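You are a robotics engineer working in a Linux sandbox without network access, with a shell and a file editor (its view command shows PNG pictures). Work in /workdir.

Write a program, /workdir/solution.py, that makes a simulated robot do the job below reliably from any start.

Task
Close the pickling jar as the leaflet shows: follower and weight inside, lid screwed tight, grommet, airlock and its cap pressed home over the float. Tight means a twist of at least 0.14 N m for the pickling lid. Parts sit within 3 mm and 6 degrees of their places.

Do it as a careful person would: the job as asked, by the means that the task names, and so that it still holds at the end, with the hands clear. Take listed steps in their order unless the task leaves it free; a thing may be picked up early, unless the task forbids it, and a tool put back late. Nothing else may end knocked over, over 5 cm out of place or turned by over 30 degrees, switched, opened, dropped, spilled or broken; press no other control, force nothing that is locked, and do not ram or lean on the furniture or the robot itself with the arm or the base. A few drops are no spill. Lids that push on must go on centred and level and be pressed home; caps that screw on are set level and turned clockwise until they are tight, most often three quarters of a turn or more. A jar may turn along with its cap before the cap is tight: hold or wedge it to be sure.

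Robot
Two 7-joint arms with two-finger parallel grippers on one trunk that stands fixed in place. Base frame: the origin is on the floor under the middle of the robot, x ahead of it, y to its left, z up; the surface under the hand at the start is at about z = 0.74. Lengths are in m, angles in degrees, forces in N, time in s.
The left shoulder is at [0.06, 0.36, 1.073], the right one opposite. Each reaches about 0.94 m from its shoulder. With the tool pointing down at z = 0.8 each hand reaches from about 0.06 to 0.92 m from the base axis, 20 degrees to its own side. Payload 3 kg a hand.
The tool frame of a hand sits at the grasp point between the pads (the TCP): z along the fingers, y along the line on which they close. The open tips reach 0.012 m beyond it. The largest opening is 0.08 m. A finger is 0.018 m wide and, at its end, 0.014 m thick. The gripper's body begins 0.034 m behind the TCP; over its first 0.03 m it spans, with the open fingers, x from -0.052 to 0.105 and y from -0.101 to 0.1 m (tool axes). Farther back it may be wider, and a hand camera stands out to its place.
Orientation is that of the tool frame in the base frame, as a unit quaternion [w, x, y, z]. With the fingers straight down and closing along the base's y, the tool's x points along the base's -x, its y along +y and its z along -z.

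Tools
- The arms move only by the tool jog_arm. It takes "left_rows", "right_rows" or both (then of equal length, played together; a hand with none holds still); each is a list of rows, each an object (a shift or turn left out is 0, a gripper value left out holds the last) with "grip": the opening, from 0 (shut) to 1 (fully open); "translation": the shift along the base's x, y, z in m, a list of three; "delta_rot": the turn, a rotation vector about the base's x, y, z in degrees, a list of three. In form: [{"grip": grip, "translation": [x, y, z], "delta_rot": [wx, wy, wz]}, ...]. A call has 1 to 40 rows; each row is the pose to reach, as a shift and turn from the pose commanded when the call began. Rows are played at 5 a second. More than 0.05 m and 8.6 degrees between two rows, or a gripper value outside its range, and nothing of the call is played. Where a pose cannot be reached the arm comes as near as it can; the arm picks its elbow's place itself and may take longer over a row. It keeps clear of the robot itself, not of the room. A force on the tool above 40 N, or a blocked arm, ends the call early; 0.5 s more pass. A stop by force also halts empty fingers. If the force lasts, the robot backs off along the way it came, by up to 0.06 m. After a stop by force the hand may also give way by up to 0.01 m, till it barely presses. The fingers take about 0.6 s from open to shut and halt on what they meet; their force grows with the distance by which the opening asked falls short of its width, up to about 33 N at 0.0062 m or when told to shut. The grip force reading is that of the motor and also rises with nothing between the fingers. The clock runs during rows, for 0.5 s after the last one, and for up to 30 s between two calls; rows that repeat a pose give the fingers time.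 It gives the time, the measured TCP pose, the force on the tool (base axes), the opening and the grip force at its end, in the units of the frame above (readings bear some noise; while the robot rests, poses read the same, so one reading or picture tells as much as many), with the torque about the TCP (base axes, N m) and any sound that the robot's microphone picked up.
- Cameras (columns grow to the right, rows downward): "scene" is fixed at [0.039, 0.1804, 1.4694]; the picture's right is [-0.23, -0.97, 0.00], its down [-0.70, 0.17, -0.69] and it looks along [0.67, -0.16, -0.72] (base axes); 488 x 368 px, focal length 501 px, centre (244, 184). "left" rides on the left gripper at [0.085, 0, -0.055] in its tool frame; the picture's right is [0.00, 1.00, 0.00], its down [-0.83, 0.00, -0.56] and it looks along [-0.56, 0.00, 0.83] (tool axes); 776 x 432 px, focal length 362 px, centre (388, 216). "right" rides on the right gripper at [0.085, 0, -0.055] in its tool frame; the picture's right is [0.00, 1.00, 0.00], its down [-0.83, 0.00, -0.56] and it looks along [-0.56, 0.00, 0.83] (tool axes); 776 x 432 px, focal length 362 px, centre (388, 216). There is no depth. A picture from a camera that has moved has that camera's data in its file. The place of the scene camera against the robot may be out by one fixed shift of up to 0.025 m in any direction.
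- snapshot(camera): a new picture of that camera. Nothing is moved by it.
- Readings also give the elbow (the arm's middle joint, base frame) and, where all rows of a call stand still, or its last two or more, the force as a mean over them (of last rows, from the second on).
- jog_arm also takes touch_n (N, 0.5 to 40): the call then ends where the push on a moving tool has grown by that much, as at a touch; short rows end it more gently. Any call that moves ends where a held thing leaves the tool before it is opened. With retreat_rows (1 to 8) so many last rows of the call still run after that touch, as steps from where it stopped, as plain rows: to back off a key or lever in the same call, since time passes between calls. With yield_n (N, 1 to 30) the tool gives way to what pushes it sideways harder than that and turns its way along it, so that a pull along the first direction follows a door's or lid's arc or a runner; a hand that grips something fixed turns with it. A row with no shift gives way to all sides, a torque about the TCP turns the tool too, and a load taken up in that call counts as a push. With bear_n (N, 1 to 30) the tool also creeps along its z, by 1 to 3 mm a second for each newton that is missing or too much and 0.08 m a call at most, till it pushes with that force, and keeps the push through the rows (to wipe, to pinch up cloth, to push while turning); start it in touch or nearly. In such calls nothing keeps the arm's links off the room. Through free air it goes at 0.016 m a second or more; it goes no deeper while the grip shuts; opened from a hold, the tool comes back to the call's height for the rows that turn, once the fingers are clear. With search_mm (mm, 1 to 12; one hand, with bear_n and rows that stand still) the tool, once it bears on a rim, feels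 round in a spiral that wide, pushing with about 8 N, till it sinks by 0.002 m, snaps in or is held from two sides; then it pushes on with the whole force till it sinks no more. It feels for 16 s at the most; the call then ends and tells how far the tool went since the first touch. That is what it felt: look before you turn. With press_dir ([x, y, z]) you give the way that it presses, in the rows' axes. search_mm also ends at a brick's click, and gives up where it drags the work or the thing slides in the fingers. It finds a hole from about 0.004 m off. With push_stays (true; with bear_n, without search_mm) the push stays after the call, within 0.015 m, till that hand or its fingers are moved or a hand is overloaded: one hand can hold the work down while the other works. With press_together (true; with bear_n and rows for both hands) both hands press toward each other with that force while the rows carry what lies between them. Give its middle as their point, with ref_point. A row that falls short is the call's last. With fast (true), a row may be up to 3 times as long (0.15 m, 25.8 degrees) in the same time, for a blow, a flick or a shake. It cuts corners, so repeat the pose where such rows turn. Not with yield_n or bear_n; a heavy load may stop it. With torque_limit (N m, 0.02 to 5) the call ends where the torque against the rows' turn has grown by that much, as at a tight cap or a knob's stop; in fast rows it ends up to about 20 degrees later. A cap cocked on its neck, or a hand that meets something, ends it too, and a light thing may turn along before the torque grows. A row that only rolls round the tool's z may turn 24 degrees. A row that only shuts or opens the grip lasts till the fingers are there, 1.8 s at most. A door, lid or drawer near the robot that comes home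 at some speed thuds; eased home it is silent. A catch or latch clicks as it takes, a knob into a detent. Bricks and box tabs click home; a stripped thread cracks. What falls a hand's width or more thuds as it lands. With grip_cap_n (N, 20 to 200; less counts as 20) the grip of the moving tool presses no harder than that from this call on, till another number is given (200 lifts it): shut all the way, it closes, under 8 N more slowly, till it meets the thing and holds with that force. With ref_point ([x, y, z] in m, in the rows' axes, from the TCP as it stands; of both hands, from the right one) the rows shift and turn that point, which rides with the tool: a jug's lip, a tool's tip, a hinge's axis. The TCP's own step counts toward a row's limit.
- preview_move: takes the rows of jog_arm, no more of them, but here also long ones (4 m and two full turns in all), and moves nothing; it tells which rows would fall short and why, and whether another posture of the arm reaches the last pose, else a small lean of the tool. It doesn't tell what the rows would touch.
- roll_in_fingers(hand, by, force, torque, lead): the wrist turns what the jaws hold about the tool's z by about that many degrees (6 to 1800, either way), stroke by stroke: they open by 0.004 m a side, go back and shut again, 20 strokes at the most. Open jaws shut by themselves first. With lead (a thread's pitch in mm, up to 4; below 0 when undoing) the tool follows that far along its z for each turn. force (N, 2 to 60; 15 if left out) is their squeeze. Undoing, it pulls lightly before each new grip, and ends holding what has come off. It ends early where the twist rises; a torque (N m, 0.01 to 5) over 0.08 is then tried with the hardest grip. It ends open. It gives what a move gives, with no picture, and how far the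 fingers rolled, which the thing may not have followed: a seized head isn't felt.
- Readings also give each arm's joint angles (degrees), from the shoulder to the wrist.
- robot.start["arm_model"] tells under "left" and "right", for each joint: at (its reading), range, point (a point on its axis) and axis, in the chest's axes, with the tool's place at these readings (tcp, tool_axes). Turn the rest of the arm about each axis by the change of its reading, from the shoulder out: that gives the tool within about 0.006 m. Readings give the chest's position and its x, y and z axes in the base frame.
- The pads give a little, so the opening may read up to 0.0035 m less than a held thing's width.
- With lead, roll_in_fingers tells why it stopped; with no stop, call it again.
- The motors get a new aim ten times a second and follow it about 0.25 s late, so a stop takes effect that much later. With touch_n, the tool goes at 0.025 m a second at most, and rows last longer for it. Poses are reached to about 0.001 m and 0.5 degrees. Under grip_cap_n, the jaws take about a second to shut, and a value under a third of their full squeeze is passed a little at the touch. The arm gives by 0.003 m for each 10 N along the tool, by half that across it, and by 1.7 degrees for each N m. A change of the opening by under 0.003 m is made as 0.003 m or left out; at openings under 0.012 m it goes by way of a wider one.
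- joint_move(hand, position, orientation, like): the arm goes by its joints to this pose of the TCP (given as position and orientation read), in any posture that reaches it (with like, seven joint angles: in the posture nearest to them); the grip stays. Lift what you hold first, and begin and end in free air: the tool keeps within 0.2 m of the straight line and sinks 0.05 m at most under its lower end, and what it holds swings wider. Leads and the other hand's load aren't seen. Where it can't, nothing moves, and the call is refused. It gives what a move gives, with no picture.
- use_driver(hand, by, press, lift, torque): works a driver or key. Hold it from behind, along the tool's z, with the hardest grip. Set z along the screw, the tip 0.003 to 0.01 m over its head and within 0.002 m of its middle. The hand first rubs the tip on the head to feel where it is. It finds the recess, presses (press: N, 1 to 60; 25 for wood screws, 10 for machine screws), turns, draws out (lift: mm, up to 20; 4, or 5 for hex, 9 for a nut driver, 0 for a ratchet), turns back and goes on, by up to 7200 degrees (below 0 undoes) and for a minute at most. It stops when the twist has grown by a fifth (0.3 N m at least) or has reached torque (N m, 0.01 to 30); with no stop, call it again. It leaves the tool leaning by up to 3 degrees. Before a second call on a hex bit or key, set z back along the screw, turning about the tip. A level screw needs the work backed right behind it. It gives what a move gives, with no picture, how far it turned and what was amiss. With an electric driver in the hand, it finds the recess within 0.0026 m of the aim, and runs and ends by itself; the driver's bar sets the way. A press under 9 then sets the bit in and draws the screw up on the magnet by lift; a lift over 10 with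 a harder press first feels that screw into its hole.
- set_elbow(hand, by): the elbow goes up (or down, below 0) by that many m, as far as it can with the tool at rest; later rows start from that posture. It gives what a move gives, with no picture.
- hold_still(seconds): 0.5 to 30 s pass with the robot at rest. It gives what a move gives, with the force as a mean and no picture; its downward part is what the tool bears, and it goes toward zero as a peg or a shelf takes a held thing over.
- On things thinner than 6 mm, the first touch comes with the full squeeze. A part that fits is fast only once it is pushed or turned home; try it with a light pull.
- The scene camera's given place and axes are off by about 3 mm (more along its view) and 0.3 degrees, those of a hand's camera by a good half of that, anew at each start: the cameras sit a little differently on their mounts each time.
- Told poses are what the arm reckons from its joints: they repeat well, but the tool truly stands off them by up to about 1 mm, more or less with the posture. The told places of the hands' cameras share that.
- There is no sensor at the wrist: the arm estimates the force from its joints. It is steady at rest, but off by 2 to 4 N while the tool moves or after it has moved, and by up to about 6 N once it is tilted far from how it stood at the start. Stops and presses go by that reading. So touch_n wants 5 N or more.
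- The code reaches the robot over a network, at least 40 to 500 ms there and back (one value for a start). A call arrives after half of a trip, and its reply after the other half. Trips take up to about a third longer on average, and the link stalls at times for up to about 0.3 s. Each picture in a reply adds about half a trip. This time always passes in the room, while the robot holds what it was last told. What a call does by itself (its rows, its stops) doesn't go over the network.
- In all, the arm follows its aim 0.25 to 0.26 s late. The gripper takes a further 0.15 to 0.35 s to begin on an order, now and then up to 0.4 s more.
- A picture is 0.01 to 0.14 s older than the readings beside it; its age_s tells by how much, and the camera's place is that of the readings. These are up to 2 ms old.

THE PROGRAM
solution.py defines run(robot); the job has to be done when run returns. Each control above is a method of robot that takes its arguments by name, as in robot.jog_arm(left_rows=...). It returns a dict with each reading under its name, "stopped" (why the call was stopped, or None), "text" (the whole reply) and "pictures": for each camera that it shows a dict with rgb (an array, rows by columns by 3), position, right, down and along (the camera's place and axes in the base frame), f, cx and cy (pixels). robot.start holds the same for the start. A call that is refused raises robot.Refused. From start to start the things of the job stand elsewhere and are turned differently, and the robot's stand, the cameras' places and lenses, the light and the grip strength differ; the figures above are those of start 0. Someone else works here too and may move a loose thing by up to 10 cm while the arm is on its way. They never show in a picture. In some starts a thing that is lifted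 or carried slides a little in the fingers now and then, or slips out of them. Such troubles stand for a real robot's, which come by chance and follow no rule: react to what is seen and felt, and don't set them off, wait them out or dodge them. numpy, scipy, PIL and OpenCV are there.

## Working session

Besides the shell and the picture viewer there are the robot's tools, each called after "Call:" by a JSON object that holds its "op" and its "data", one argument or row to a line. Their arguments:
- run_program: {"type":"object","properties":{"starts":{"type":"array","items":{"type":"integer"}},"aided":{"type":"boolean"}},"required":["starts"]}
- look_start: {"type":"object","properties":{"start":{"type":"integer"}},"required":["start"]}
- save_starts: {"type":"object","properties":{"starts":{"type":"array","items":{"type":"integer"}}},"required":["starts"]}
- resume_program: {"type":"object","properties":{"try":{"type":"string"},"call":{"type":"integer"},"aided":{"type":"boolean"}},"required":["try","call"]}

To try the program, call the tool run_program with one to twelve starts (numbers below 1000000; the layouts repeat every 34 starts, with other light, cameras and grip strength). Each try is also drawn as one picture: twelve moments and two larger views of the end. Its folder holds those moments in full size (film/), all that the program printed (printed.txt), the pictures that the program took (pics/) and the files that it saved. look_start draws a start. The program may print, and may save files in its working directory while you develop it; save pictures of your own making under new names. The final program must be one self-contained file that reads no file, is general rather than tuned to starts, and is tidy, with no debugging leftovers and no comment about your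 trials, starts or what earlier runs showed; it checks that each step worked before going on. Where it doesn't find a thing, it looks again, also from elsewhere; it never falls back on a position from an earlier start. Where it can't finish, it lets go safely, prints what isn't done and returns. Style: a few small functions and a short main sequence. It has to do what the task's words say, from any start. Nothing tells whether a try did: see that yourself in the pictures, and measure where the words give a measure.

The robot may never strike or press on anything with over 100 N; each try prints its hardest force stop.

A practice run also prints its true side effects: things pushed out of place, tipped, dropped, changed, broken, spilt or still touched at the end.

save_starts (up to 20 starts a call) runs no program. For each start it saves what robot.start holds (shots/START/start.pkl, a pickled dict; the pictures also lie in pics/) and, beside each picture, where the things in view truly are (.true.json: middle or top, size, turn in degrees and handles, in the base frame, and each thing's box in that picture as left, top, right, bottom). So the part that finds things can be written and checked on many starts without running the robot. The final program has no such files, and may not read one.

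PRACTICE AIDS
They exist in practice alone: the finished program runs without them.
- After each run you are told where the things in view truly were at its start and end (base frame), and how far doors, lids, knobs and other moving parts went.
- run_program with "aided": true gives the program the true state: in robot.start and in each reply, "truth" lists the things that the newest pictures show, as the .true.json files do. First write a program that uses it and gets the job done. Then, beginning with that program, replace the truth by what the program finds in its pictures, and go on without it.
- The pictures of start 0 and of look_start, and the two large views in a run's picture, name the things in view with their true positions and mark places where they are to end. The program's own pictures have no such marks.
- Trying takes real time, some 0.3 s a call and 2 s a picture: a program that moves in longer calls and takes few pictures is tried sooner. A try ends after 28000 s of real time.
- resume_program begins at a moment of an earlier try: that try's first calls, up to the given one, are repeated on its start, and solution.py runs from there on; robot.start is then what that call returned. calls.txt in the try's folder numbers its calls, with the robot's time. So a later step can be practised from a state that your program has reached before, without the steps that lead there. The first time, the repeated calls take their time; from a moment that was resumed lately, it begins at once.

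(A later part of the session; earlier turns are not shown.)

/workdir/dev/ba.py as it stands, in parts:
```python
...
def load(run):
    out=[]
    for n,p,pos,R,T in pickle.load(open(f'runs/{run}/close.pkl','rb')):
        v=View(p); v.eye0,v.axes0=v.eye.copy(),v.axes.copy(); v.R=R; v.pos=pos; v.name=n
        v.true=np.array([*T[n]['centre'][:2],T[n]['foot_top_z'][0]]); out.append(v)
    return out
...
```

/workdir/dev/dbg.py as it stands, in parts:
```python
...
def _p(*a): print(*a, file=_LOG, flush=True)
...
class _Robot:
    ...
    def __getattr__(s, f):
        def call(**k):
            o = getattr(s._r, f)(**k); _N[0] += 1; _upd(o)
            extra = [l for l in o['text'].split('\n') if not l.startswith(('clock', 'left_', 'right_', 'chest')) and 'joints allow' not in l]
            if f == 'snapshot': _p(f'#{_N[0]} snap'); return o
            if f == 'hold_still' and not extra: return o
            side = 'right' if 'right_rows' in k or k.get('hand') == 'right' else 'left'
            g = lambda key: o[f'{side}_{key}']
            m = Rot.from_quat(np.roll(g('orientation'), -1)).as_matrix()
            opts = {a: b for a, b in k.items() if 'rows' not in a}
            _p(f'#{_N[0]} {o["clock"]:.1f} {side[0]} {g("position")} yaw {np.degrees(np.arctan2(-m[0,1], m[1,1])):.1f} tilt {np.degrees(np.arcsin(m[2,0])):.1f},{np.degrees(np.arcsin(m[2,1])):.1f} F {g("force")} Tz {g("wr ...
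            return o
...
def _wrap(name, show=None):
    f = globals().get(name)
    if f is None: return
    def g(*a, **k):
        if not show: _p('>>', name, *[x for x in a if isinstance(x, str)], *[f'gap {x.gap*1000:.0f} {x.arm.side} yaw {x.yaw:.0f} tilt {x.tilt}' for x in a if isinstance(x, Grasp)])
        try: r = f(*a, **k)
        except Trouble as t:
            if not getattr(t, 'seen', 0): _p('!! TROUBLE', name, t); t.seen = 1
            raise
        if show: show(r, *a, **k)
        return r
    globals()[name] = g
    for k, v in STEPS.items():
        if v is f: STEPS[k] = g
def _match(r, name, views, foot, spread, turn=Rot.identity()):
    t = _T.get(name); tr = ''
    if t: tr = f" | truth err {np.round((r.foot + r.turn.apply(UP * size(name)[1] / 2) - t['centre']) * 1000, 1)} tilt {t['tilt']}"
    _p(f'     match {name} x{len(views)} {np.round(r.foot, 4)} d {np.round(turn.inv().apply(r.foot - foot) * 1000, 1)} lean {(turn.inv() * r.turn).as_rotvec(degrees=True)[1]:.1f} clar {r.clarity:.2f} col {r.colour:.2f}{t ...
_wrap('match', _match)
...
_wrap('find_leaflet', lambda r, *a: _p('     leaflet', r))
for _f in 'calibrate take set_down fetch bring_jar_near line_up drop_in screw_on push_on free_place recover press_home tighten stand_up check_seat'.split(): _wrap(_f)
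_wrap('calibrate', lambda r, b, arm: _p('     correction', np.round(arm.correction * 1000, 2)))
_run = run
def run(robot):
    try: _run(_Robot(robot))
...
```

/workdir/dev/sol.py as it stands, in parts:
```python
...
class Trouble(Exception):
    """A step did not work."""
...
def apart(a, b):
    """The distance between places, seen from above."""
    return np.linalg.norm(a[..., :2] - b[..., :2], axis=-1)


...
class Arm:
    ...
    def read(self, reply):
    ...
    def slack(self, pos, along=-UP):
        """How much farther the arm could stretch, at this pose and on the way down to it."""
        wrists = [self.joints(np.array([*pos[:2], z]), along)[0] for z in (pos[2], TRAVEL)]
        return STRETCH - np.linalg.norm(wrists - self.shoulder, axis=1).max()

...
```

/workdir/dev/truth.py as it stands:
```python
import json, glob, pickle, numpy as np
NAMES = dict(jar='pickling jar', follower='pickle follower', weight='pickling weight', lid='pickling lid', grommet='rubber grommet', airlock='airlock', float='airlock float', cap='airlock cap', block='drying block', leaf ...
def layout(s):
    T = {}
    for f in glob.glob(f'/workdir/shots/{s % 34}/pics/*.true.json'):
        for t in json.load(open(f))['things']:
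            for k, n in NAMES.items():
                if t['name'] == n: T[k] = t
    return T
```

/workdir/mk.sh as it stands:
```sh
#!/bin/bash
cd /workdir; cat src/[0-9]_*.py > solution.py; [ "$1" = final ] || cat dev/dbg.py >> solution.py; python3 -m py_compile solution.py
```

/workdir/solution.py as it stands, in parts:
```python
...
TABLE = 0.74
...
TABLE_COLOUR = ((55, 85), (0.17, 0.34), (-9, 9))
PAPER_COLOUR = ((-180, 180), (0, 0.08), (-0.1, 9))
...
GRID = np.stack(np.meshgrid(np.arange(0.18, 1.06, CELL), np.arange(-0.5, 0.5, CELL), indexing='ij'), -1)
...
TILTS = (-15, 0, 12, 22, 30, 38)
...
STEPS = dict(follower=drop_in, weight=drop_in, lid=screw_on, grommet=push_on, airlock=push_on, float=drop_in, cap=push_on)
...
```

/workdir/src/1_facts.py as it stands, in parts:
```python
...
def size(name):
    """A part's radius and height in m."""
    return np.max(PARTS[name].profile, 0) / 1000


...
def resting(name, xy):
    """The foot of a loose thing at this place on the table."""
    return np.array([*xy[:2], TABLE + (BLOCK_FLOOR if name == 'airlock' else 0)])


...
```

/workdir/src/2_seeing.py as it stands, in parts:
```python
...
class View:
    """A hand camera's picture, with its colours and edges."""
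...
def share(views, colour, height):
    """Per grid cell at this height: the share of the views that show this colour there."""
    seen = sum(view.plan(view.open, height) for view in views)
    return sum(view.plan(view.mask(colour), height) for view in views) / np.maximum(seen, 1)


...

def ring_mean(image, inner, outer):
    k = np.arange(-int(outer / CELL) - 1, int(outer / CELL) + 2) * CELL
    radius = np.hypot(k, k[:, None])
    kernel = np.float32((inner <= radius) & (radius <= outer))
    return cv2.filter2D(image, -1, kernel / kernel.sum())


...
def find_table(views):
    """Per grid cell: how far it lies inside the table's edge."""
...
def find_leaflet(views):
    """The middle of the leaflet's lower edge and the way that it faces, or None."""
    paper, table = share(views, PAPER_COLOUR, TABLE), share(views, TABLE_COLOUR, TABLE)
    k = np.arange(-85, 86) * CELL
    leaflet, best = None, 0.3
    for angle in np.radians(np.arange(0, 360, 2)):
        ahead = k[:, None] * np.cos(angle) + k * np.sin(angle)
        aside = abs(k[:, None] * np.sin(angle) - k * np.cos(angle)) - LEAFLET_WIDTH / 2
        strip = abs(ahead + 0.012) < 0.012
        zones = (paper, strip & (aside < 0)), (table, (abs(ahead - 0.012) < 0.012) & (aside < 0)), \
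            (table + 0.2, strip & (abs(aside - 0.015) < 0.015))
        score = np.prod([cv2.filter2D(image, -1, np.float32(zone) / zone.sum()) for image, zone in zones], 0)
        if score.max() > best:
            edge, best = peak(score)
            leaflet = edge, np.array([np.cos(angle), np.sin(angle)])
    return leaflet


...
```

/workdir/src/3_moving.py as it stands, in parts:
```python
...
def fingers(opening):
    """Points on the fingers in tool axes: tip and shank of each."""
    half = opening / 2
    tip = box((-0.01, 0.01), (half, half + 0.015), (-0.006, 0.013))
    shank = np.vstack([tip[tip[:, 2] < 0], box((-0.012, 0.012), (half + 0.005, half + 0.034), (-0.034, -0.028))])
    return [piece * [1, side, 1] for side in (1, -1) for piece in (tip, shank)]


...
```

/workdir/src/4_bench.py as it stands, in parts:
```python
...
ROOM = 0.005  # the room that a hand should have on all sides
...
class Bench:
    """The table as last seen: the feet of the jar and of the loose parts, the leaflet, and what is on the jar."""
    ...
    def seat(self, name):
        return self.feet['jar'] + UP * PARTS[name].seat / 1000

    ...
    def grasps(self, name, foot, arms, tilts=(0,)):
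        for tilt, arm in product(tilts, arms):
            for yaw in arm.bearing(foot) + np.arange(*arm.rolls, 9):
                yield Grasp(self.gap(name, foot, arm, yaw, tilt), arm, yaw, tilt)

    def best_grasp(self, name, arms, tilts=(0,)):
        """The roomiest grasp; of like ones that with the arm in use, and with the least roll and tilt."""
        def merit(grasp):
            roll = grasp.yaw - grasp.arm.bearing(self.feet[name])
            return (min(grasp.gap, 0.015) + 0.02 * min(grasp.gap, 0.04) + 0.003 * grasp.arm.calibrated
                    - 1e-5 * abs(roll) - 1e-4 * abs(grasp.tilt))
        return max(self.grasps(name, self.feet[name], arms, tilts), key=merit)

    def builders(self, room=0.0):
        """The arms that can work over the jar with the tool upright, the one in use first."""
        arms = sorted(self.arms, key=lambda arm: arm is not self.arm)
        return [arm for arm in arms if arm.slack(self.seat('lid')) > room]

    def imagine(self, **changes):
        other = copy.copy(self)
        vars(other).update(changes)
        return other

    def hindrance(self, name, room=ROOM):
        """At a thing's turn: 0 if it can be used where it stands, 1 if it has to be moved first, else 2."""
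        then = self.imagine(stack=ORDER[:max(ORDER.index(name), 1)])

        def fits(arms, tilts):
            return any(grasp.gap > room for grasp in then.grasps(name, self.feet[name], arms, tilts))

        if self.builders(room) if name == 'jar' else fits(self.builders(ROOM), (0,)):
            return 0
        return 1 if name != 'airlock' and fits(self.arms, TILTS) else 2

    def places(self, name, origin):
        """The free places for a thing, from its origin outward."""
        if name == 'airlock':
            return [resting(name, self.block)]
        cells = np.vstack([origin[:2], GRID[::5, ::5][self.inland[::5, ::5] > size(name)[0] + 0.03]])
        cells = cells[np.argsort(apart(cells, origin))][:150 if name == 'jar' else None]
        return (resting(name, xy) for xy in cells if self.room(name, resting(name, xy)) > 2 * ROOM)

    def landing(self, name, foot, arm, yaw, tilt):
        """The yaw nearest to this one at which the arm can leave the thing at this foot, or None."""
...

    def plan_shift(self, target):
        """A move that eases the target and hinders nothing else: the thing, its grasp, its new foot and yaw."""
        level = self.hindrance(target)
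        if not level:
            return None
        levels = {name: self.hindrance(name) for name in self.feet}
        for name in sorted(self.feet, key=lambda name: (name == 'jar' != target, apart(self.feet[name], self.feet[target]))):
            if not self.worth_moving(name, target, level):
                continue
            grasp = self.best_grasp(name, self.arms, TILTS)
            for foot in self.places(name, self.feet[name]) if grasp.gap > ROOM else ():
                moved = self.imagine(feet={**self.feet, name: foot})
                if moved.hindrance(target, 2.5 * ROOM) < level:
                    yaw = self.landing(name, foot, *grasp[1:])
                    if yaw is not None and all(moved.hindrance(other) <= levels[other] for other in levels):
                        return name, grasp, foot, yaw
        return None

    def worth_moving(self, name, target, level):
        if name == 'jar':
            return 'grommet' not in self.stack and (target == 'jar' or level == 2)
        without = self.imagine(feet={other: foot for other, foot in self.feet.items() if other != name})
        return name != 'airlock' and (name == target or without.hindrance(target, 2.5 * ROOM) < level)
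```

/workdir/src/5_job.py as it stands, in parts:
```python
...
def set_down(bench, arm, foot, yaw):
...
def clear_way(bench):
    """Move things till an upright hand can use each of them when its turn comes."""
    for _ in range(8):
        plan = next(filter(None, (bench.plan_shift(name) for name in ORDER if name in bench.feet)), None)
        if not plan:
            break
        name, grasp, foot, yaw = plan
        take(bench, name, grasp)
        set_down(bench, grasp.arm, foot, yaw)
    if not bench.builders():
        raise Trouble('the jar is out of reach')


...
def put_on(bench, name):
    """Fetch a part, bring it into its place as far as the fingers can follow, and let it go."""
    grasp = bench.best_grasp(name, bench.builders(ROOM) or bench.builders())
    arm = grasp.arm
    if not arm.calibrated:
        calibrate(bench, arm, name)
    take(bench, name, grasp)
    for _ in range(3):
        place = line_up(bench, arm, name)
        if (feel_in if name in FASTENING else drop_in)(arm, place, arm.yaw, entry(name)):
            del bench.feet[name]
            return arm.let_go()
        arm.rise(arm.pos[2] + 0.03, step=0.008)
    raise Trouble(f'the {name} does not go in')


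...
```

```bash
cd /workdir; python3 - <<'P'
s=open('src/4_bench.py').read()
s=s.replace('''    def builders(self, room=0.0):
        """The arms that can work over the jar with the tool upright, the one in use first."""
        arms = sorted(self.arms, key=lambda arm: arm is not self.arm)
        return [arm for arm in arms if arm.slack(self.seat('lid')) > room]
''','''    def reaching(self, room):
        """The arms that can work over the jar with the tool upright and with this much reach to spare."""
        return [arm for arm in self.arms if arm.slack(self.seat('lid')) > room]

    def builders(self):
        """The arms to work over the jar with, the readiest first."""
        arms = self.reaching(ROOM) or self.reaching(0)
        if not arms:
            raise Trouble('the jar is out of reach')
        return sorted(arms, key=lambda arm: (not arm.calibrated, arm is not self.arm))
''')
s=s.replace("if self.builders(room) if name == 'jar' else fits(self.builders(ROOM), (0,)):","if self.reaching(room) if name == 'jar' else fits(self.reaching(ROOM), (0,)):")
s=s.replace('''        for name in sorted(self.feet, key=lambda name: (name == 'jar' != target, apart(self.feet[name], self.feet[target]))):
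''','''        for name in sorted(self.feet, key=lambda name: apart(self.feet[name], self.feet[target]) + (name == 'jar')):
''')
open('src/4_bench.py','w').write(s)
s=open('src/5_job.py').read()
s=s.replace('''        set_down(bench, grasp.arm, foot, yaw)
    if not bench.builders():
        raise Trouble('the jar is out of reach')
''','''        set_down(bench, grasp.arm, foot, yaw)
''')
s=s.replace("bench.builders(ROOM) or bench.builders()","bench.builders()")
open('src/5_job.py','w').write(s)
P
cat src/[0-9]_*.py > dev/sol.py; ls runs/017_start0/pics | head -12; cat runs/017_start0/pics/$(ls runs/017_start0/pics | grep json | head -4 | tail -1) | head -c 600; sed -n 1,40p dev/oval.py
```

```text
000_left.json
000_left.png
000_right.json
000_right.png
000_scene.json
000_scene.png
006_left.json
006_left.png
010_left.json
010_left.png
013_left.json
013_left.png
{"position": [0.3282, 0.0395, 1.269], "right": [0.2588, 0.966, 0.0002], "down": [0.8829, -0.2366, 0.4055], "along": [0.3918, -0.1048, -0.914], "f": 361.8, "cx": 388.0, "cy": 216.0, "age_s": 0.016}import sys, re, json, glob, numpy as np, cv2
sys.path.insert(0,'.')
src=''.join(open(f).read() for f in sorted(glob.glob('src/[1-3]_*.py')))
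exec(src)
for run in sys.argv[1:]:
    L=open(run+'/log.txt').read().split('\n')
    i=[k for k,l in enumerate(L) if 'line_up grommet' in l][0]
    corr=[np.array(re.findall(r'-?[\d.]+',l),float)/1000 for l in L[:i] if 'correction' in l][-1]
    j=[k for k in range(i,len(L)) if 'match grommet' in L[k]][0]
    mv=[l for l in L[i:j] if ' yaw ' in l][-1]
    nums=lambda s: np.array(re.findall(r'-?\d+\.?\d*',s),float)
    br=re.findall(r'\[([^\]]*)\]',L[j]); foot=nums(br[0])-nums(br[2])/1000
    pos=nums(re.findall(r'\[([^\]]*)\]',mv)[0]); yaw=float(re.search(r'yaw (\S+)',mv)[1]); w=float(re.search(r' w (\S+)',mv)[1]); g=re.search(r' g (\S+)',mv)[1]
    best=None
    for f in glob.glob(run+'/pics/*.json'):
        d=json.load(open(f))
        if 'position' not in d or 'scene' in f: continue
        e=np.linalg.norm(np.array(d['position'])-(pos+attitude(yaw).apply([.085,0,-.055])))
        if best is None or e<best[0]: best=(e,f,d)
    e,f,d=best; d['rgb']=cv2.imread(f[:-5]+'.png')[...,::-1]
    turn=attitude(yaw)
    v=View(d,turn.apply(corr),[])
    R=Rot.from_euler('z',yaw,degrees=True)
    def score(x):
        A=R.as_matrix()@np.diag([x[0],x[1],1]); ft=foot+R.apply(x[2:5])/1000
        p,t=outline('grommet',np.linalg.inv(A)@(v.eye-ft))
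        return -v.edges((ft+p@A.T)[None],(t@A.T)[None]).mean()
    res=[]
    for sx in (1,1.05,1.1):
      for sy in (.88,.94,1):
        x0=np.array([sx,sy,0,0,0.]); r=minimize(score,x0,method='Nelder-Mead',options=dict(initial_simplex=np.vstack([x0,x0+np.diag([.02,.02,.3,.3,.3])]),maxfev=300))
        res.append((r.fun,r.x))
    res.sort(key=lambda a:a[0])
    print(run,f,round(e,4),'w',w,w/.026,'g',g,[ (round(a,2),np.round(x,3).tolist()) for a,x in res[:3]])
```

```bash
cd /workdir; cat > dev/lib.py <<'E'
import sys, re, json, glob, pickle, time, numpy as np, cv2
sys.path.insert(0,'/workdir/dev')
exec(''.join(open(f).read() for f in sorted(glob.glob('/workdir/src/[0-9]_*.py'))))
from truth import layout
class Fake:
    class Refused(Exception): pass
    def __init__(s, n): s.start = pickle.load(open(f'/workdir/shots/{n % 34}/start.pkl','rb'))
def load_view(f, corr=np.zeros(3), hidden=None):
    d=json.load(open(f[:-4]+'.json')); d['rgb']=cv2.imread(f)[...,::-1]
    if hidden is None:
        A=np.array([d['right'],d['down'],d['along']]).T; C=np.array([[0,1,0],[-.83,0,-.56],[-.56,0,.83]]).T
        turn=Rot.from_matrix(A@C.T); pos=np.array(d['position'])-turn.apply([.085,0,-.055])
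        hidden=[pos+turn.apply(p) for p in fingers(0.08)]
    return View(d,corr,hidden)
E
cat > dev/t_table.py <<'E'
from lib import *
ims=[]
for r in sorted(glob.glob('runs/017_*')):
    fs=[f for f in sorted(glob.glob(r+'/pics/*_left.png')) if '/000_' not in f][:4]
    vs=[load_view(f) for f in fs]
    t=time.time(); inl=find_table(vs); lf=find_leaflet(vs)
    ok=GRID[inl>0]; print(r, ok.min(0), ok.max(0), lf, round(time.time()-t,1))
    ims.append(np.dstack([share(vs,TABLE_COLOUR,TABLE)*255,(inl>0)*80,(inl>0.05)*120]).astype(np.uint8)[::-1,::-1])
cv2.imwrite('v/table.png',np.vstack([np.hstack(ims[:3]),np.hstack(ims[3:6])]))
E
python3 dev/t_table.py
```

```text
runs/017_start0 [ 0.303 -0.5  ] [1.059 0.193] (array([ 0.63 , -0.191]), array([-0.0348995 ,  0.99939083])) 3.3
runs/017_start10 [ 0.405 -0.5  ] [1.059 0.142] (array([ 0.729, -0.278]), array([6.123234e-17, 1.000000e+00])) 3.3
runs/017_start13 [ 0.405 -0.5  ] [1.059 0.091] (array([ 0.723, -0.329]), array([-0.2419219 ,  0.97029573])) 3.4
runs/017_start3 [ 0.306 -0.5  ] [1.059 0.193] (array([ 0.618, -0.2  ]), array([-0.10452846,  0.9945219 ])) 3.3
runs/017_start5 [ 0.255 -0.5  ] [1.059 0.091] (array([ 0.729, -0.5  ]), array([1., 0.])) 3.3
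runs/017_start8 [ 0.36 -0.5 ] [1.059 0.193] (array([ 0.663, -0.221]), array([-0.17364818,  0.98480775])) 3.3
```

View /workdir/v/table.png

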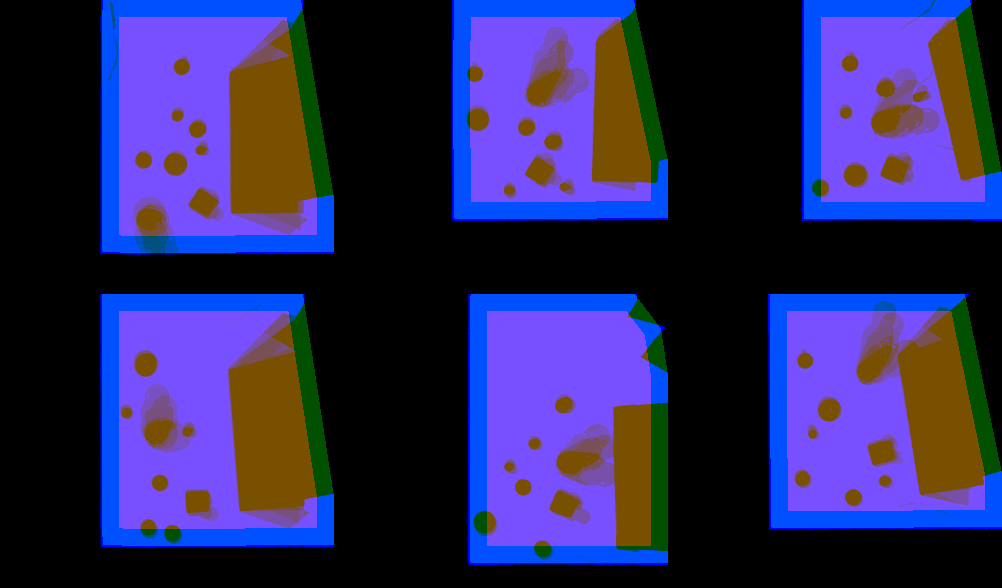

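```bash
cd /workdir; grep -h leaflet runs/017_start5/log.txt; python3 - <<'P'
s=open('src/2_seeing.py').read()
s=s.replace('''        score = np.prod([cv2.filter2D(image, -1, np.float32(zone) / zone.sum()) for image, zone in zones], 0)
''','''        score = np.prod([zone_mean(image, zone) for image, zone in zones], 0)
''')
s=s.replace('''    radius = np.hypot(k, k[:, None])
    kernel = np.float32((inner <= radius) & (radius <= outer))
    return cv2.filter2D(image, -1, kernel / kernel.sum())
''','''    radius = np.hypot(k, k[:, None])
    return zone_mean(image, (inner <= radius) & (radius <= outer))
''')
s=s.replace('''def ring_mean(''','''def zone_mean(image, zone):
    return cv2.filter2D(image, -1, np.float32(zone) / zone.sum(), borderType=cv2.BORDER_CONSTANT)


def ring_mean(''')
open('src/2_seeing.py','w').write(s)
P
cat > dev/t_leaf.py <<'E'
from lib import *
for s in range(34):
    T=layout(s); print(s, T['leaflet']['centre'][:2], T['leaflet']['yaw'], end=' | ')
print()
for r in sorted(glob.glob('runs/01[347]_*')):
    s=int(r.split('start')[1]); T=layout(s)['leaflet']
    fs=[f for f in sorted(glob.glob(r+'/pics/*_left.png')) if '/000_' not in f][:4]
    vs=[load_view(f) for f in fs]
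    paper, table = share(vs, PAPER_COLOUR, TABLE), share(vs, TABLE_COLOUR, TABLE)
    lf=find_leaflet(vs); a=np.radians(T['yaw']+180+90)
    print(r, lf and (np.round(lf[0]-T['centre'][:2],3), round((np.degrees(np.arctan2(*lf[1][::-1]))-T['yaw'])%360)))
E
python3 dev/t_leaf.py
```

```text
     leaflet (array([ 0.729, -0.5  ]), array([1., 0.]), np.float32(0.83948654))
0 [0.636, -0.288] -179.0 | 1 [0.645, -0.384] -173.0 | 2 [0.639, -0.216] 164.0 | 3 [0.627, -0.297] -175.0 | 4 [0.688, -0.369] -172.0 | 5 [0.513, -0.435] -178.0 | 6 [0.519, -0.413] 173.0 | 7 [0.492, -0.271] 179.0 | 8 [0.678, -0.318] -171.0 | 9 [0.634, -0.257] 165.0 | 10 [0.725, -0.374] 178.0 | 11 [0.593, -0.27] 179.0 | 12 [0.649, -0.271] -171.0 | 13 [0.747, -0.421] -167.0 | 14 [0.57, -0.291] -174.0 | 15 [0.635, -0.272] -171.0 | 16 [0.514, -0.325] -172.0 | 17 [0.557, -0.294] -179.0 | 18 [0.643, -0.324] -172.0 | 19 [0.563, -0.332] -165.0 | 20 [0.603, -0.27] 178.0 | 21 [0.492, -0.284] 178.0 | 22 [0.681, -0.213] -162.0 | 23 [0.619, -0.271] -177.0 | 24 [0.672, -0.368] 169.0 | 25 [0.613, -0.235] 178.0 | 26 [0.58, -0.304] -180.0 | 27 [0.616, -0.333] 170.0 | 28 [0.716, -0.27] 177.0 | 29 [0.644, -0.38] -175.0 | 30 [0.484, -0.368] -178.0 | 31 [0.641, -0.412] -174.0 | 32 [0.727, -0.313] -172.0 | 33 [0.607, -0.258] -179.0 | 
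runs/013_start34 (array([-0.003,  0.094]), 271)
runs/013_start42 (array([-0.018,  0.097]), 271)
runs/013_start58 (array([0.018, 0.096]), 271)
runs/014_start40 (array([0.015, 0.093]), 269)
runs/014_start48 (array([-0.009,  0.097]), 270)
runs/014_start49 (array([-0.011,  0.09 ]), 269)
runs/014_start51 (array([-0.002,  0.094]), 271)
runs/014_start60 (array([0.002, 0.098]), 270)
runs/017_start0 (array([-0.006,  0.097]), 271)
runs/017_start10 (array([0.004, 0.096]), 272)
runs/017_start13 (array([-0.024,  0.092]), 271)
runs/017_start3 (array([-0.009,  0.097]), 271)
runs/017_start5 (array([-0.009,  0.094]), 270)
runs/017_start8 (array([-0.015,  0.097]), 271)
```

```bash
cd /workdir; cat > dev/plan.py <<'E'
from lib import *
def make(s):
    T=layout(s); b=Bench(Fake(s))
    b.feet={n:resting(n,T[n]['centre']) for n in ORDER}
    b.block=resting('block',T['block']['centre'])
    a=np.radians(T['leaflet']['yaw']+270); f=np.array([np.cos(a),np.sin(a)])
    b.leaflet=(np.array(T['leaflet']['centre'][:2])+0.096*f,f)
    xs=[p[0] for p in b.feet.values()]; ys=[p[1] for p in b.feet.values()]
    b.inland=np.minimum(GRID[...,0]-(min(xs)-0.05),(max(ys)+0.05)-GRID[...,1])
    return b
def sim(b, disturb=None):
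    out=[]; ok=True
    for k,name in enumerate(ORDER[1:]):
        if disturb and disturb[0]==k: out.append(disturb[1](b))
        for _ in range(8):
            plan=next(filter(None,(b.plan_shift(n) for n in ORDER if n in b.feet)),None)
            if not plan: break
            n,g,foot,yaw=plan
            out.append(f'<{n} {apart(foot,b.feet[n])*1000:.0f}mm {g.arm.side[0]} t{g.tilt} g{g.gap*1000:.0f} dy{yaw-g.yaw:.0f}>')
            b.feet[n]=foot; b.arm=g.arm
        try: g=b.best_grasp(name,b.builders())
        except Trouble: out.append('NO BUILDER'); return False,out
        g.arm.calibrated=True; b.arm=g.arm
        out.append(f'{name[:3]} {g.arm.side[0]}{g.gap*1000:.0f}'+('!!' if g.gap<0 else '!' if g.gap<ROOM else ''))
        ok&=g.gap>0
        del b.feet[name]; b.stack.append(name)
    return ok,out
if __name__=='__main__':
    for s in map(int,sys.argv[1:]):
        t=time.time(); ok,out=sim(make(s)); print(s,'ok ' if ok else 'BAD',f'{time.time()-t:.0f}s',' '.join(out),flush=True)
E
export OMP_NUM_THREADS=1; (python3 dev/plan.py $(seq 0 16) > v/p1.txt &  python3 dev/plan.py $(seq 17 33) > v/p2.txt; wait); cat v/p1.txt v/p2.txt
```

```text
0 ok  7s <follower 89mm r t30 g16 dy-0> <cap 35mm r t0 g29 dy-3> fol r13 wei r24 lid r30 gro r37 air r28 flo r33 cap r15
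1 ok  1s <lid 57mm l t-15 g26 dy-31> fol r15 wei r22 lid r16 gro r17 air r28 flo r42 cap r26
2 ok  1s <weight 29mm l t-15 g16 dy-1> fol r27 wei l18 lid l22 gro l34 air l28 flo r18 cap r39
3 ok  8s <jar 69mm l t0 g98 dy1> <lid 66mm l t22 g15 dy99> fol r11 wei r37 lid l15 gro l15 air l28 flo r42 cap l43
4 ok  2s <follower 53mm l t-15 g24 dy-1> fol l18 wei l17 lid l28 gro l30 air l28 flo l24 cap l48
5 ok  0s fol l27 wei r39 lid r49 gro r16 air r28 flo l50 cap l48
6 ok  0s fol l51 wei r36 lid l42 gro r18 air l28 flo r30 cap r41
17 ok  0s fol r43 wei r33 lid l17 gro l38 air l28 flo r52 cap l46
18 ok  1s <follower 47mm l t-15 g28 dy-0> fol l16 wei r14 lid r49 gro r31 air r28 flo l66 cap l36
19 ok  0s fol l29 wei l40 lid r23 gro l17 air l28 flo r59 cap r44
20 BAD 13s fol l34 wei l-76!! lid l5 gro l44 air l28 flo l27 cap l33Traceback (most recent call last):
  File "/workdir/dev/plan.py", line 30, in <module>
    t=time.time(); ok,out=sim(make(s)); print(s,'ok ' if ok else 'BAD',f'{time.time()-t:.0f}s',' '.join(out),flush=True)
                              ~~~~^^^
  File "/workdir/dev/plan.py", line 5, in make
    b.block=resting('block',T['block']['centre'])
                            ~^^^^^^^^^
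KeyError: 'block'
Traceback (most recent call last):
  File "/workdir/dev/plan.py", line 30, in <module>
    t=time.time(); ok,out=sim(make(s)); print(s,'ok ' if ok else 'BAD',f'{time.time()-t:.0f}s',' '.join(out),flush=True)
                              ~~~~^^^
  File "/workdir/dev/plan.py", line 5, in make
    b.block=resting('block',T['block']['centre'])
                            ~^^^^^^^^^
KeyError: 'block'
```

```bash
cd /workdir; sed -i "s/T\['block'\]\['centre'\]/T['airlock']['centre']/" dev/plan.py; export OMP_NUM_THREADS=1; (python3 dev/plan.py $(seq 7 16) > v/p1.txt 2>&1 &  python3 dev/plan.py $(seq 21 33) > v/p2.txt 2>&1; wait); cat v/p1.txt v/p2.txt; cat > dev/draw.py <<'E'
from plan import *
def draw(b,title=''):
    im=np.full((420,420,3),255,np.uint8); P=lambda p:(int(140-p[1]*600),int(600-p[0]*600))
    im2=cv2.remap(np.float32(b.inland),*np.float32(np.meshgrid(0,0))[:2],0) if 0 else None
    for n,f in b.feet.items():
        cv2.circle(im,P(f),int(size(n)[0]*600),(0,0,0),1); cv2.putText(im,n[:3],P(f),0,0.4,(0,0,255))
    cv2.circle(im,P(b.block),26,(0,150,0),1)
    e,f=b.leaflet; t=np.array([f[1],-f[0]])*0.21; cv2.line(im,P(e+t),P(e-t),(255,0,0),2)
    for a in b.arms: cv2.circle(im,P(a.shoulder),int(0.78*600),(200,200,0),1)
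    cv2.putText(im,title,(5,15),0,0.5,(0,0,0)); return im
if __name__=='__main__':
    ims=[draw(make(int(s)),s) for s in sys.argv[1:]]
    cv2.imwrite('v/lay.png',np.hstack(ims))
E
python3 dev/draw.py 3 20 13
```

```text
7 ok  0s fol l34 wei l31 lid l49 gro l48 air l28 flo l47 cap l48
8 ok  9s <jar 37mm r t-15 g35 dy-1> <follower 167mm l t22 g18 dy4> fol r14 wei r47 lid r20 gro r16 air r28 flo r66 cap r44
9 ok  2s <weight 43mm r t-15 g26 dy-1> fol r18 wei r15 lid l41 gro l21 air r26 flo r16 cap l18
10 ok  5s <follower 124mm l t-15 g15 dy1> fol r16 wei r24 lid r12 gro r36 air r28 flo r37 cap r13
11 ok  5s <weight 31mm l t-15 g20 dy-2> <float 38mm l t30 g16 dy-2> fol r35 wei r16 lid r17 gro l20 air r15 flo r17 cap r31
12 ok  0s fol l14 wei l32 lid r39 gro l5 air l28 flo l25 cap l46
13 ok  27s <jar 55mm r t0 g112 dy4> <follower 95mm r t38 g14 dy-36> <float 158mm r t30 g16 dy157> fol r13 wei r19 lid r39 gro r18 air r28 flo r13 cap r48
14 ok  4s <cap 43mm r t0 g25 dy-4> fol r47 wei l36 lid r35 gro l5 air l28 flo l17 cap r20
15 ok  0s fol l42 wei l6 lid l12 gro l20 air l25 flo l56 cap l48
16 ok  0s fol r32 wei l17 lid l49 gro r16 air r28 flo r26 cap l45
21 ok  0s fol l18 wei l37 lid l17 gro l42 air l28 flo l66 cap l48
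22 ok  2s <follower 22mm l t-15 g31 dy-0> <lid 51mm l t-15 g15 dy-37> fol l25 wei l38 lid l18 gro l23 air l28 flo l8 cap l34
23 ok  0s fol l44 wei l23 lid l39 gro l21 air l28 flo l29 cap l24
24 ok  8s <grommet 16mm l t-15 g14 dy-1> <float 28mm r t12 g17 dy11> <float 42mm r t0 g16 dy12> fol r7 wei r25 lid r39 gro r16 air r28 flo l14 cap l48
25 ok  4s <follower 23mm r t-15 g17 dy1> <float 25mm r t-15 g18 dy-1> fol r15 wei r28 lid l22 gro r7 air r28 flo r15 cap r37
26 ok  1s fol l25 wei l43 lid r32 gro l53 air l28 flo l66 cap r15
27 ok  3s <lid 66mm l t22 g21 dy-1> fol r31 wei r34 lid l18 gro l26 air l28 flo l65 cap l31
28 ok  4s <follower 60mm r t-15 g8 dy62> fol r13 wei r37 lid l41 gro r35 air r28 flo r51 cap l39
29 ok  17s <follower 183mm l t38 g13 dy-1> <lid 30mm l t0 g16 dy43> fol r12 wei r32 lid r16 gro r13 air r28 flo r7 cap r41
30 ok  6s <weight 91mm l t22 g12 dy267> fol r29 wei r16 lid r41 gro r20 air r28 flo r66 cap r21
31 ok  3s <follower 33mm r t-15 g21 dy0> <lid 26mm r t-15 g34 dy-1> <float 20mm r t-15 g17 dy-1> fol r19 wei r18 lid r21 gro r35 air r28 flo l13 cap r39
32 ok  5s fol l36 <lid 60mm l t-15 g6 dy-64> wei r16 lid l13 gro r36 air r28 flo l20 cap l48
33 ok  20s <weight 155mm r t12 g5 dy2> <grommet 9mm r t12 g8 dy-0> fol l41 wei l17 lid l33 gro r14 air r28 flo r66 cap l32
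```

View /workdir/v/lay.png

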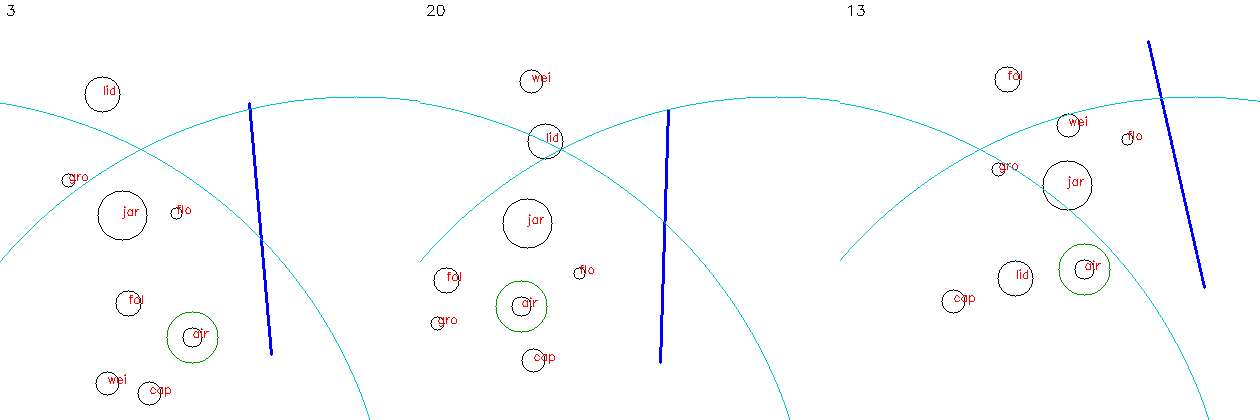

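```bash
cd /workdir; cat > dev/p20.py <<'E'
from plan import *
b=make(int(sys.argv[1])); n=sys.argv[2]
print({k:(np.round(v[:2],3).tolist(),b.hindrance(k)) for k,v in b.feet.items()})
for arm in b.arms:
  for tilt in (-25,-20,-15,12,22,30,38,45,52):
    print(arm.side,tilt,' '.join(f'{g.gap*1000:3.0f}' for g in b.grasps(n,b.feet[n],[arm],[tilt])))
E
python3 dev/p20.py 20 weight
```

```text
{'jar': ([0.628, 0.055], 0), 'follower': ([0.532, 0.19], 0), 'weight': ([0.865, 0.048], 2), 'lid': ([0.765, 0.025], 0), 'grommet': ([0.461, 0.204], 0), 'airlock': ([0.489, 0.065], 0), 'float': ([0.544, -0.033], 0), 'cap': ([0.4, 0.044], 0)}
left -25 -173 -174 -173 -169 -163 -155 -145 -133 -120 -106 -92 -77 -62 -48 -35 -25 -16  -9  -3   1  -8 -18 -24 -26  -3  -9 -16 -25 -35 -48 -62 -77
left -20 -154 -155 -154 -151 -146 -140 -131 -122 -112 -100 -88 -76 -64 -53 -42 -32 -24 -18 -13  -9  -7  -7  -7  -9 -13 -18 -24 -32 -42 -53 -64 -76
left -15 -134 -135 -134 -132 -129 -124 -118 -110 -103 -94 -85 -76 -67 -58 -50 -42 -36 -30 -25 -22 -20 -19 -20 -22 -25 -30 -36 -42 -50 -58 -67 -76
left 12 -31 -30 -31 -32 -35 -39 -43 -49 -55 -62 -69 -76 -83 -90 -97 -103 -109 -114 -118 -121 -123 -123 -123 -121 -118 -114 -109 -103 -97 -90 -83 -76
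left 22  -3  -2  -3  -5  -9 -14 -21 -28 -39 -51 -63 -76 -90 -103 -115 -127 -137 -146 -153 -158 -162 -163 -162 -158 -153 -146 -137 -127 -115 -103 -90 -76
left 30 -24 -37 -47 -49 -44  -1  -9 -19 -31 -45 -60 -77 -95 -112 -129 -145 -159 -171 -180 -188 -192 -193 -192 -188 -180 -171 -159 -145 -129 -112 -95 -77
left 38 -45 -63 -72 -74 -70 -58  -0 -12 -27 -43 -61 -80 -100 -122 -142 -162 -179 -194 -206 -215 -221 -223 -221 -215 -206 -194 -179 -162 -142 -122 -100 -80
left 45 -53 -76 -76 -77 -75 -79 -61  -8 -25 -43 -64 -86 -109 -132 -153 -175 -196 -213 -228 -238 -245 -247 -245 -238 -228 -213 -196 -175 -153 -132 -109 -86
left 52 -54 -84 -41 -41 -61 -82 -78  -6 -24 -45 -68 -93 -119 -144 -168 -191 -212 -231 -247 -260 -268 -270 -268 -260 -247 -231 -212 -191 -168 -144 -119 -93
right -25 -130 -115 -100 -86 -74 -63 -54 -47 -41 -37 -35 -34 -35 -37 -41 -47 -54 -63 -74 -86 -100 -115 -130 -145 -159 -172 -184 -194 -202 -208 -212 -213
right -20 -127 -115 -103 -91 -80 -71 -62 -56 -51 -48 -46 -45 -46 -48 -51 -56 -62 -71 -80 -91 -103 -115 -127 -139 -150 -160 -170 -178 -185 -189 -192 -193
right -15 -124 -114 -105 -97 -88 -81 -74 -68 -64 -61 -59 -58 -59 -61 -64 -68 -74 -81 -88 -97 -105 -114 -124 -132 -141 -149 -156 -162 -167 -171 -173 -173
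right 12 -107 -114 -122 -129 -136 -142 -148 -152 -156 -159 -161 -162 -161 -159 -156 -152 -148 -142 -136 -129 -122 -114 -107 -100 -93 -87 -82 -77 -74 -71 -69 -69
right 22 -102 -115 -128 -141 -153 -165 -175 -184 -192 -197 -200 -201 -200 -197 -192 -184 -175 -165 -153 -141 -128 -115 -102 -89 -77 -67 -59 -52 -47 -44 -41 -41
right 30 -98 -116 -133 -151 -167 -183 -197 -209 -219 -226 -231 -232 -231 -226 -219 -209 -197 -183 -167 -151 -133 -116 -98 -83 -70 -58 -47 -39 -33 -28 -26 -25
right 38 -100 -119 -138 -160 -181 -200 -217 -233 -245 -254 -260 -262 -260 -254 -245 -233 -217 -200 -181 -160 -138 -119 -100 -81 -65 -50 -38 -29 -22 -18 -16 -15
right 45 -102 -124 -147 -170 -192 -214 -234 -252 -266 -277 -284 -286 -284 -277 -266 -252 -234 -214 -192 -170 -147 -124 -102 -81 -62 -46 -33 -23 -16 -13 -11 -11
right 52 -106 -131 -157 -182 -207 -230 -251 -269 -286 -299 -306 -309 -306 -299 -286 -269 -251 -230 -207 -182 -157 -131 -106 -83 -62 -44 -29 -19 -13 -10 -11 -11
```

```bash
cd /workdir; cat > dev/p20.py <<'E'
from plan import *
b=make(int(sys.argv[1])); n=sys.argv[2]
levels={k:b.hindrance(k) for k in b.feet}; print(levels)
g=b.best_grasp('jar',b.arms,TILTS); print(g.gap,g.arm.side,g.yaw,g.tilt)
for foot in b.places('jar',b.feet['jar']):
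    m=b.imagine(feet={**b.feet,'jar':foot})
    then=m.imagine(stack=ORDER[:ORDER.index(n)])
    bg=then.best_grasp(n,b.arms,TILTS)
    print(np.round((foot-b.feet['jar'])[:2]*1000), f'{bg.gap*1000:.0f} t{bg.tilt}', b.landing('jar',foot,*g[1:]) is not None, [k for k in levels if m.hindrance(k)>levels[k]] if bg.gap>0.005 else '')
E
python3 dev/p20.py 20 weight | awk 'NR<3 || NR%3==0'
```

```text
{'jar': 0, 'follower': 0, 'weight': 2, 'lid': 0, 'grommet': 0, 'airlock': 0, 'float': 0, 'cap': 0}
0.10895606911542767 left -28.23242902483408 0
[0. 0.] -1 t30 True 
[  2. -15.] -1 t30 True 
[-13. -15.] -1 t30 True 
[17. 15.] -1 t30 True 
[ 2. 30.] -1 t30 True 
[32.  0.] -1 t30 True 
[ 17. -30.] -1 t30 True 
[32. 15.] -1 t30 True 
[-43.   0.] 10 t30 True ['float']
[  2. -45.] -1 t30 True 
[-43.  15.] 12 t30 True []
[47.  0.] -1 t30 True 
[ 47. -15.] -1 t30 True 
[-43.  30.] 7 t30 True []
[ 32. -45.] -1 t30 True 
[47. 30.] -1 t30 True 
[-13. -60.] -1 t30 True 
[ 17. -60.] -1 t30 True 
[ 47. -45.] -1 t30 True 
[-28.  60.] -1 t30 True 
[62. 30.] -1 t30 True 
[ 2. 75.] -1 t30 True 
[ 47. -60.] -1 t30 True 
[ 17. -75.] -1 t30 True 
[ 32. -75.] -1 t30 True 
[-58.  60.] 2 t30 True 
[ 47. -75.] -1 t30 True 
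[  2. -90.] 9 t30 True ['float']
[-13.  90.] -1 t30 True 
[-28.  90.] -1 t30 True 
[ 62. -75.] -1 t30 True 
[ 47. -90.] -1 t30 True 
```

```bash
cd /workdir; sed -i 's/2\.5 \* ROOM/2 * ROOM/g; s/^TILTS = .*/TILTS = (0, 12, 20, 26, 32, 38, -12, -20)/' src/4_bench.py; export OMP_NUM_THREADS=1; (python3 dev/plan.py $(seq 0 16) > v/p1.txt 2>&1 &  python3 dev/plan.py $(seq 17 33) > v/p2.txt 2>&1; wait); cat v/p1.txt v/p2.txt | grep -E "<|!|BAD"
```

```text
0 ok  8s <follower 89mm r t32 g16 dy-0> <cap 35mm r t0 g29 dy-3> fol r13 wei r24 lid r30 gro r37 air r28 flo r33 cap r15
1 ok  1s <lid 57mm l t-12 g22 dy23> fol r15 wei r22 lid r16 gro r17 air r28 flo r42 cap r26
2 ok  1s <weight 29mm l t-12 g22 dy-1> fol r27 wei l18 lid l22 gro l34 air l28 flo r18 cap r39
3 ok  8s <lid 66mm l t-20 g10 dy-36> <float 19mm r t-20 g15 dy-2> fol r45 wei r37 lid l15 gro l13 air l28 flo r16 cap l43
4 ok  1s <follower 46mm l t-20 g38 dy1> fol l12 wei l17 lid l28 gro l30 air l28 flo l24 cap l48
8 ok  10s <jar 37mm r t-12 g25 dy-1> <follower 167mm l t-20 g16 dy4> fol r14 wei r47 lid r20 gro r16 air r28 flo r66 cap r44
9 ok  2s <weight 43mm r t-12 g20 dy-1> fol r18 wei r15 lid l41 gro l21 air r26 flo r16 cap l18
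10 ok  6s <follower 124mm l t-20 g29 dy1> fol r16 wei r24 lid r12 gro r36 air r28 flo r37 cap r13
11 ok  6s <weight 27mm l t-12 g28 dy-0> <float 38mm l t32 g16 dy-2> fol r39 wei l12 lid r17 gro l20 air r15 flo r17 cap r31
13 ok  31s <jar 55mm r t0 g112 dy4> <follower 95mm r t38 g14 dy-36> <float 155mm r t32 g16 dy-0> fol r13 wei r19 lid r39 gro r48 air r28 flo r10 cap r48
14 ok  3s <cap 34mm r t0 g25 dy-3> fol r47 wei l36 lid r35 gro l5 air l28 flo l17 cap r11
18 ok  1s <follower 43mm l t-12 g18 dy-19> fol l12 wei r14 lid r49 gro r31 air r28 flo l66 cap l36
20 BAD 18s fol l34 wei l-76!! lid l5 gro l44 air l28 flo l27 cap l33
22 ok  2s <follower 7mm l t-12 g31 dy-0> <lid 51mm l t-12 g16 dy-28> fol l10 wei l38 lid l18 gro l23 air l28 flo l8 cap l34
24 ok  13s <grommet 16mm r t-12 g12 dy1> <float 8mm r t-12 g17 dy0> <float 64mm r t-12 g15 dy32> fol r7 wei r25 lid r39 gro r16 air r28 flo l14 cap l48
25 ok  4s <follower 23mm r t-12 g18 dy1> <float 25mm r t-12 g16 dy-1> fol r15 wei r28 lid l22 gro r7 air r28 flo r15 cap r37
27 ok  2s <lid 59mm l t-20 g17 dy1> fol r31 wei r34 lid l11 gro l26 air l28 flo l65 cap l31
28 ok  7s <jar 30mm l t0 g70 dy1> <follower 60mm r t32 g11 dy-244> fol r15 wei r37 lid l15 gro r35 air r28 flo r51 cap l39
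29 ok  20s <follower 183mm l t38 g13 dy-1> <lid 30mm l t0 g16 dy43> fol r12 wei r32 lid r16 gro r13 air r28 flo r7 cap r41
30 ok  7s <weight 91mm l t-20 g12 dy-12> fol r29 wei r16 lid r41 gro r20 air r28 flo r66 cap r21
31 ok  3s <follower 33mm r t-12 g21 dy0> <lid 26mm r t-12 g38 dy-1> <float 20mm r t-12 g17 dy-1> fol r19 wei r18 lid r21 gro r35 air r28 flo l13 cap r39
32 ok  7s fol l36 <lid 60mm l t-20 g10 dy-46> wei r16 lid l13 gro r36 air r28 flo l20 cap l48
33 ok  6s <weight 53mm r t-12 g5 dy89> <grommet 9mm r t12 g8 dy-0> fol l41 wei r12 lid l33 gro r14 air r28 flo r66 cap l32
```

```bash
cd /workdir; python3 - <<'P'
s=open('src/4_bench.py').read()
s=s.replace('def plan_shift(self, target):','def plan_shift(self, target, room):')
s=s.replace('self.worth_moving(name, target, level)','self.worth_moving(name, target, level, room)').replace('def worth_moving(self, name, target, level):','def worth_moving(self, name, target, level, room):')
s=s.replace('hindrance(target, 2 * ROOM)','hindrance(target, room)')
s=s.replace('TILTS = (0, 12, 20, 26, 32, 38, -12, -20)','TILTS = (0, 12, 20, 25, 30, 38, -12, -20)')
open('src/4_bench.py','w').write(s)
s=open('src/5_job.py').read()
s=s.replace('''        plan = next(filter(None, (bench.plan_shift(name) for name in ORDER if name in bench.feet)), None)
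''','''        plans = (bench.plan_shift(name, room) for name in ORDER if name in bench.feet for room in (0.014, 0.008))
        plan = next(filter(None, plans), None)
''')
open('src/5_job.py','w').write(s)
s=open('dev/plan.py').read()
s=s.replace("(b.plan_shift(n) for n in ORDER if n in b.feet)","(b.plan_shift(n,r) for n in ORDER if n in b.feet for r in (0.014,0.008))")
open('dev/plan.py','w').write(s)
P
export OMP_NUM_THREADS=1; (python3 dev/plan.py $(seq 0 16) > v/p1.txt 2>&1 &  python3 dev/plan.py $(seq 17 33) > v/p2.txt 2>&1; wait); cat v/p1.txt v/p2.txt | grep -E "<|!|BAD"
```

```text
0 ok  9s <follower 96mm r t30 g16 dy-1> <cap 35mm r t0 g29 dy-3> fol r18 wei r24 lid r30 gro r37 air r28 flo r33 cap r15
1 ok  2s <lid 57mm l t-12 g22 dy23> fol r15 wei r22 lid r16 gro r17 air r28 flo r42 cap r26
2 ok  1s <weight 29mm l t-12 g22 dy-1> fol r27 wei l18 lid l22 gro l34 air l28 flo r18 cap r39
3 ok  8s <lid 66mm l t-20 g10 dy-36> <float 19mm r t-20 g15 dy-2> fol r45 wei r37 lid l15 gro l13 air l28 flo r16 cap l43
4 ok  2s <follower 53mm l t-20 g38 dy-1> fol l18 wei l17 lid l28 gro l30 air l28 flo l24 cap l48
8 ok  12s <jar 46mm r t-12 g25 dy1> <follower 167mm l t-20 g16 dy4> fol r14 wei r47 lid r32 gro r16 air r28 flo r66 cap r44
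9 ok  1s <weight 43mm r t-12 g20 dy-1> fol r18 wei r15 lid l41 gro l21 air r26 flo r16 cap l18
10 ok  6s <follower 124mm l t-20 g29 dy1> fol r16 wei r24 lid r12 gro r36 air r28 flo r37 cap r13
11 ok  6s <weight 31mm l t-12 g28 dy-2> <float 38mm l t30 g16 dy-2> fol r35 wei r16 lid r17 gro l20 air r15 flo r17 cap r31
13 ok  33s <jar 70mm r t0 g112 dy3> <follower 101mm r t38 g16 dy-46> <float 158mm r t30 g12 dy157> fol r18 wei r15 lid r39 gro r18 air r28 flo r16 cap r48
14 ok  4s <cap 43mm r t0 g25 dy-4> fol r47 wei l36 lid r35 gro l5 air l28 flo l17 cap r20
18 ok  2s <follower 47mm l t-12 g18 dy-0> fol l16 wei r14 lid r49 gro r31 air r28 flo l66 cap l36
20 ok  20s <jar 46mm l t0 g109 dy-1> <weight 93mm l t30 g12 dy99> fol l34 wei l15 lid l5 gro l44 air l9 flo l15 cap l33
22 ok  3s <follower 22mm l t-12 g31 dy-0> <lid 51mm l t-12 g17 dy35> fol l25 wei l38 lid l18 gro l23 air l28 flo l8 cap l34
24 ok  15s <grommet 16mm r t-12 g12 dy1> <float 18mm r t-12 g17 dy1> <float 67mm l t-12 g17 dy-63> fol r7 wei r25 lid r39 gro r16 air r28 flo l17 cap l48
25 ok  5s <follower 23mm r t-12 g18 dy1> <float 25mm r t-12 g16 dy-1> fol r15 wei r28 lid l22 gro r7 air r28 flo r15 cap r37
27 ok  3s <lid 66mm l t-20 g17 dy-1> fol r31 wei r34 lid l18 gro l26 air l28 flo l65 cap l31
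28 ok  8s <jar 38mm l t0 g70 dy3> <follower 60mm r t-20 g14 dy-19> fol r15 wei r37 lid l7 gro r35 air r28 flo r51 cap l39
29 ok  21s <follower 189mm l t38 g13 dy-0> <lid 30mm l t0 g16 dy43> fol r16 wei r32 lid r16 gro r13 air r28 flo r7 cap r41
30 ok  7s <weight 91mm l t-20 g12 dy-12> fol r29 wei r16 lid r41 gro r20 air r28 flo r66 cap r21
31 ok  4s <follower 33mm r t-12 g21 dy0> <lid 26mm r t-12 g38 dy-1> <float 35mm r t-12 g17 dy-1> fol r19 wei r30 lid r21 gro r16 air r28 flo r16 cap r39
32 ok  8s fol l36 <lid 62mm l t-20 g10 dy-25> wei r16 lid l15 gro r36 air r28 flo l20 cap l48
33 ok  27s <weight 155mm r t-12 g5 dy-7> <grommet 9mm r t12 g8 dy-0> fol l41 wei l17 lid l33 gro r14 air r28 flo r66 cap l32
```

```bash
cd /workdir; python3 - <<'P'
s=open('dev/dbg.py').read()
s=s.replace("for k, v in STEPS.items():\n        if v is f: STEPS[k] = g","for k, v in FASTENING.items():\n        if v is f: FASTENING[k] = g")
s=s.replace("def _match(r, name, views, foot, spread, turn=Rot.identity()):","def _match(r, name, views, foot, spread, turn=Rot.identity(), squeeze=1):")
s=s.replace("match {name} x{len(views)} {np.round(r.foot, 4)}","match {name} x{len(views)} s{spread[0]} {np.round(r.foot, 4)}")
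s=s.replace("'calibrate take set_down fetch bring_jar_near line_up drop_in screw_on push_on free_place recover press_home tighten stand_up check_seat'","'install calibrate take set_down put_back line_up drop_in feel_in put_on find_on_jar screw press recover withdraw stand_up'")
s=s.replace("_wrap('calibrate', lambda r, b, arm: _p(","_wrap('felt_twist', lambda r, arm: _p(f'     twist {r:.2f} jar', _T.get('jar', {}).get('yaw'), 'lid', _T.get('lid', {}).get('yaw')))\n_wrap('calibrate', lambda r, b, arm, name: _p(")
s=s.replace("_run = run\n","_print = print\ndef print(*a, **k):\n    _print(*a, **k)\n    if 'file' not in k: _p('PRINT', *a)\n_run = run\n")
s=s.replace("if f == 'snapshot': _p(f'#{_N[0]} snap'); return o","if f == 'snapshot': _p(f'#{_N[0]} snap', o.get('heard') or ''); return o")
open('dev/dbg.py','w').write(s)
P
./mk.sh
```

```text
(no output)
```

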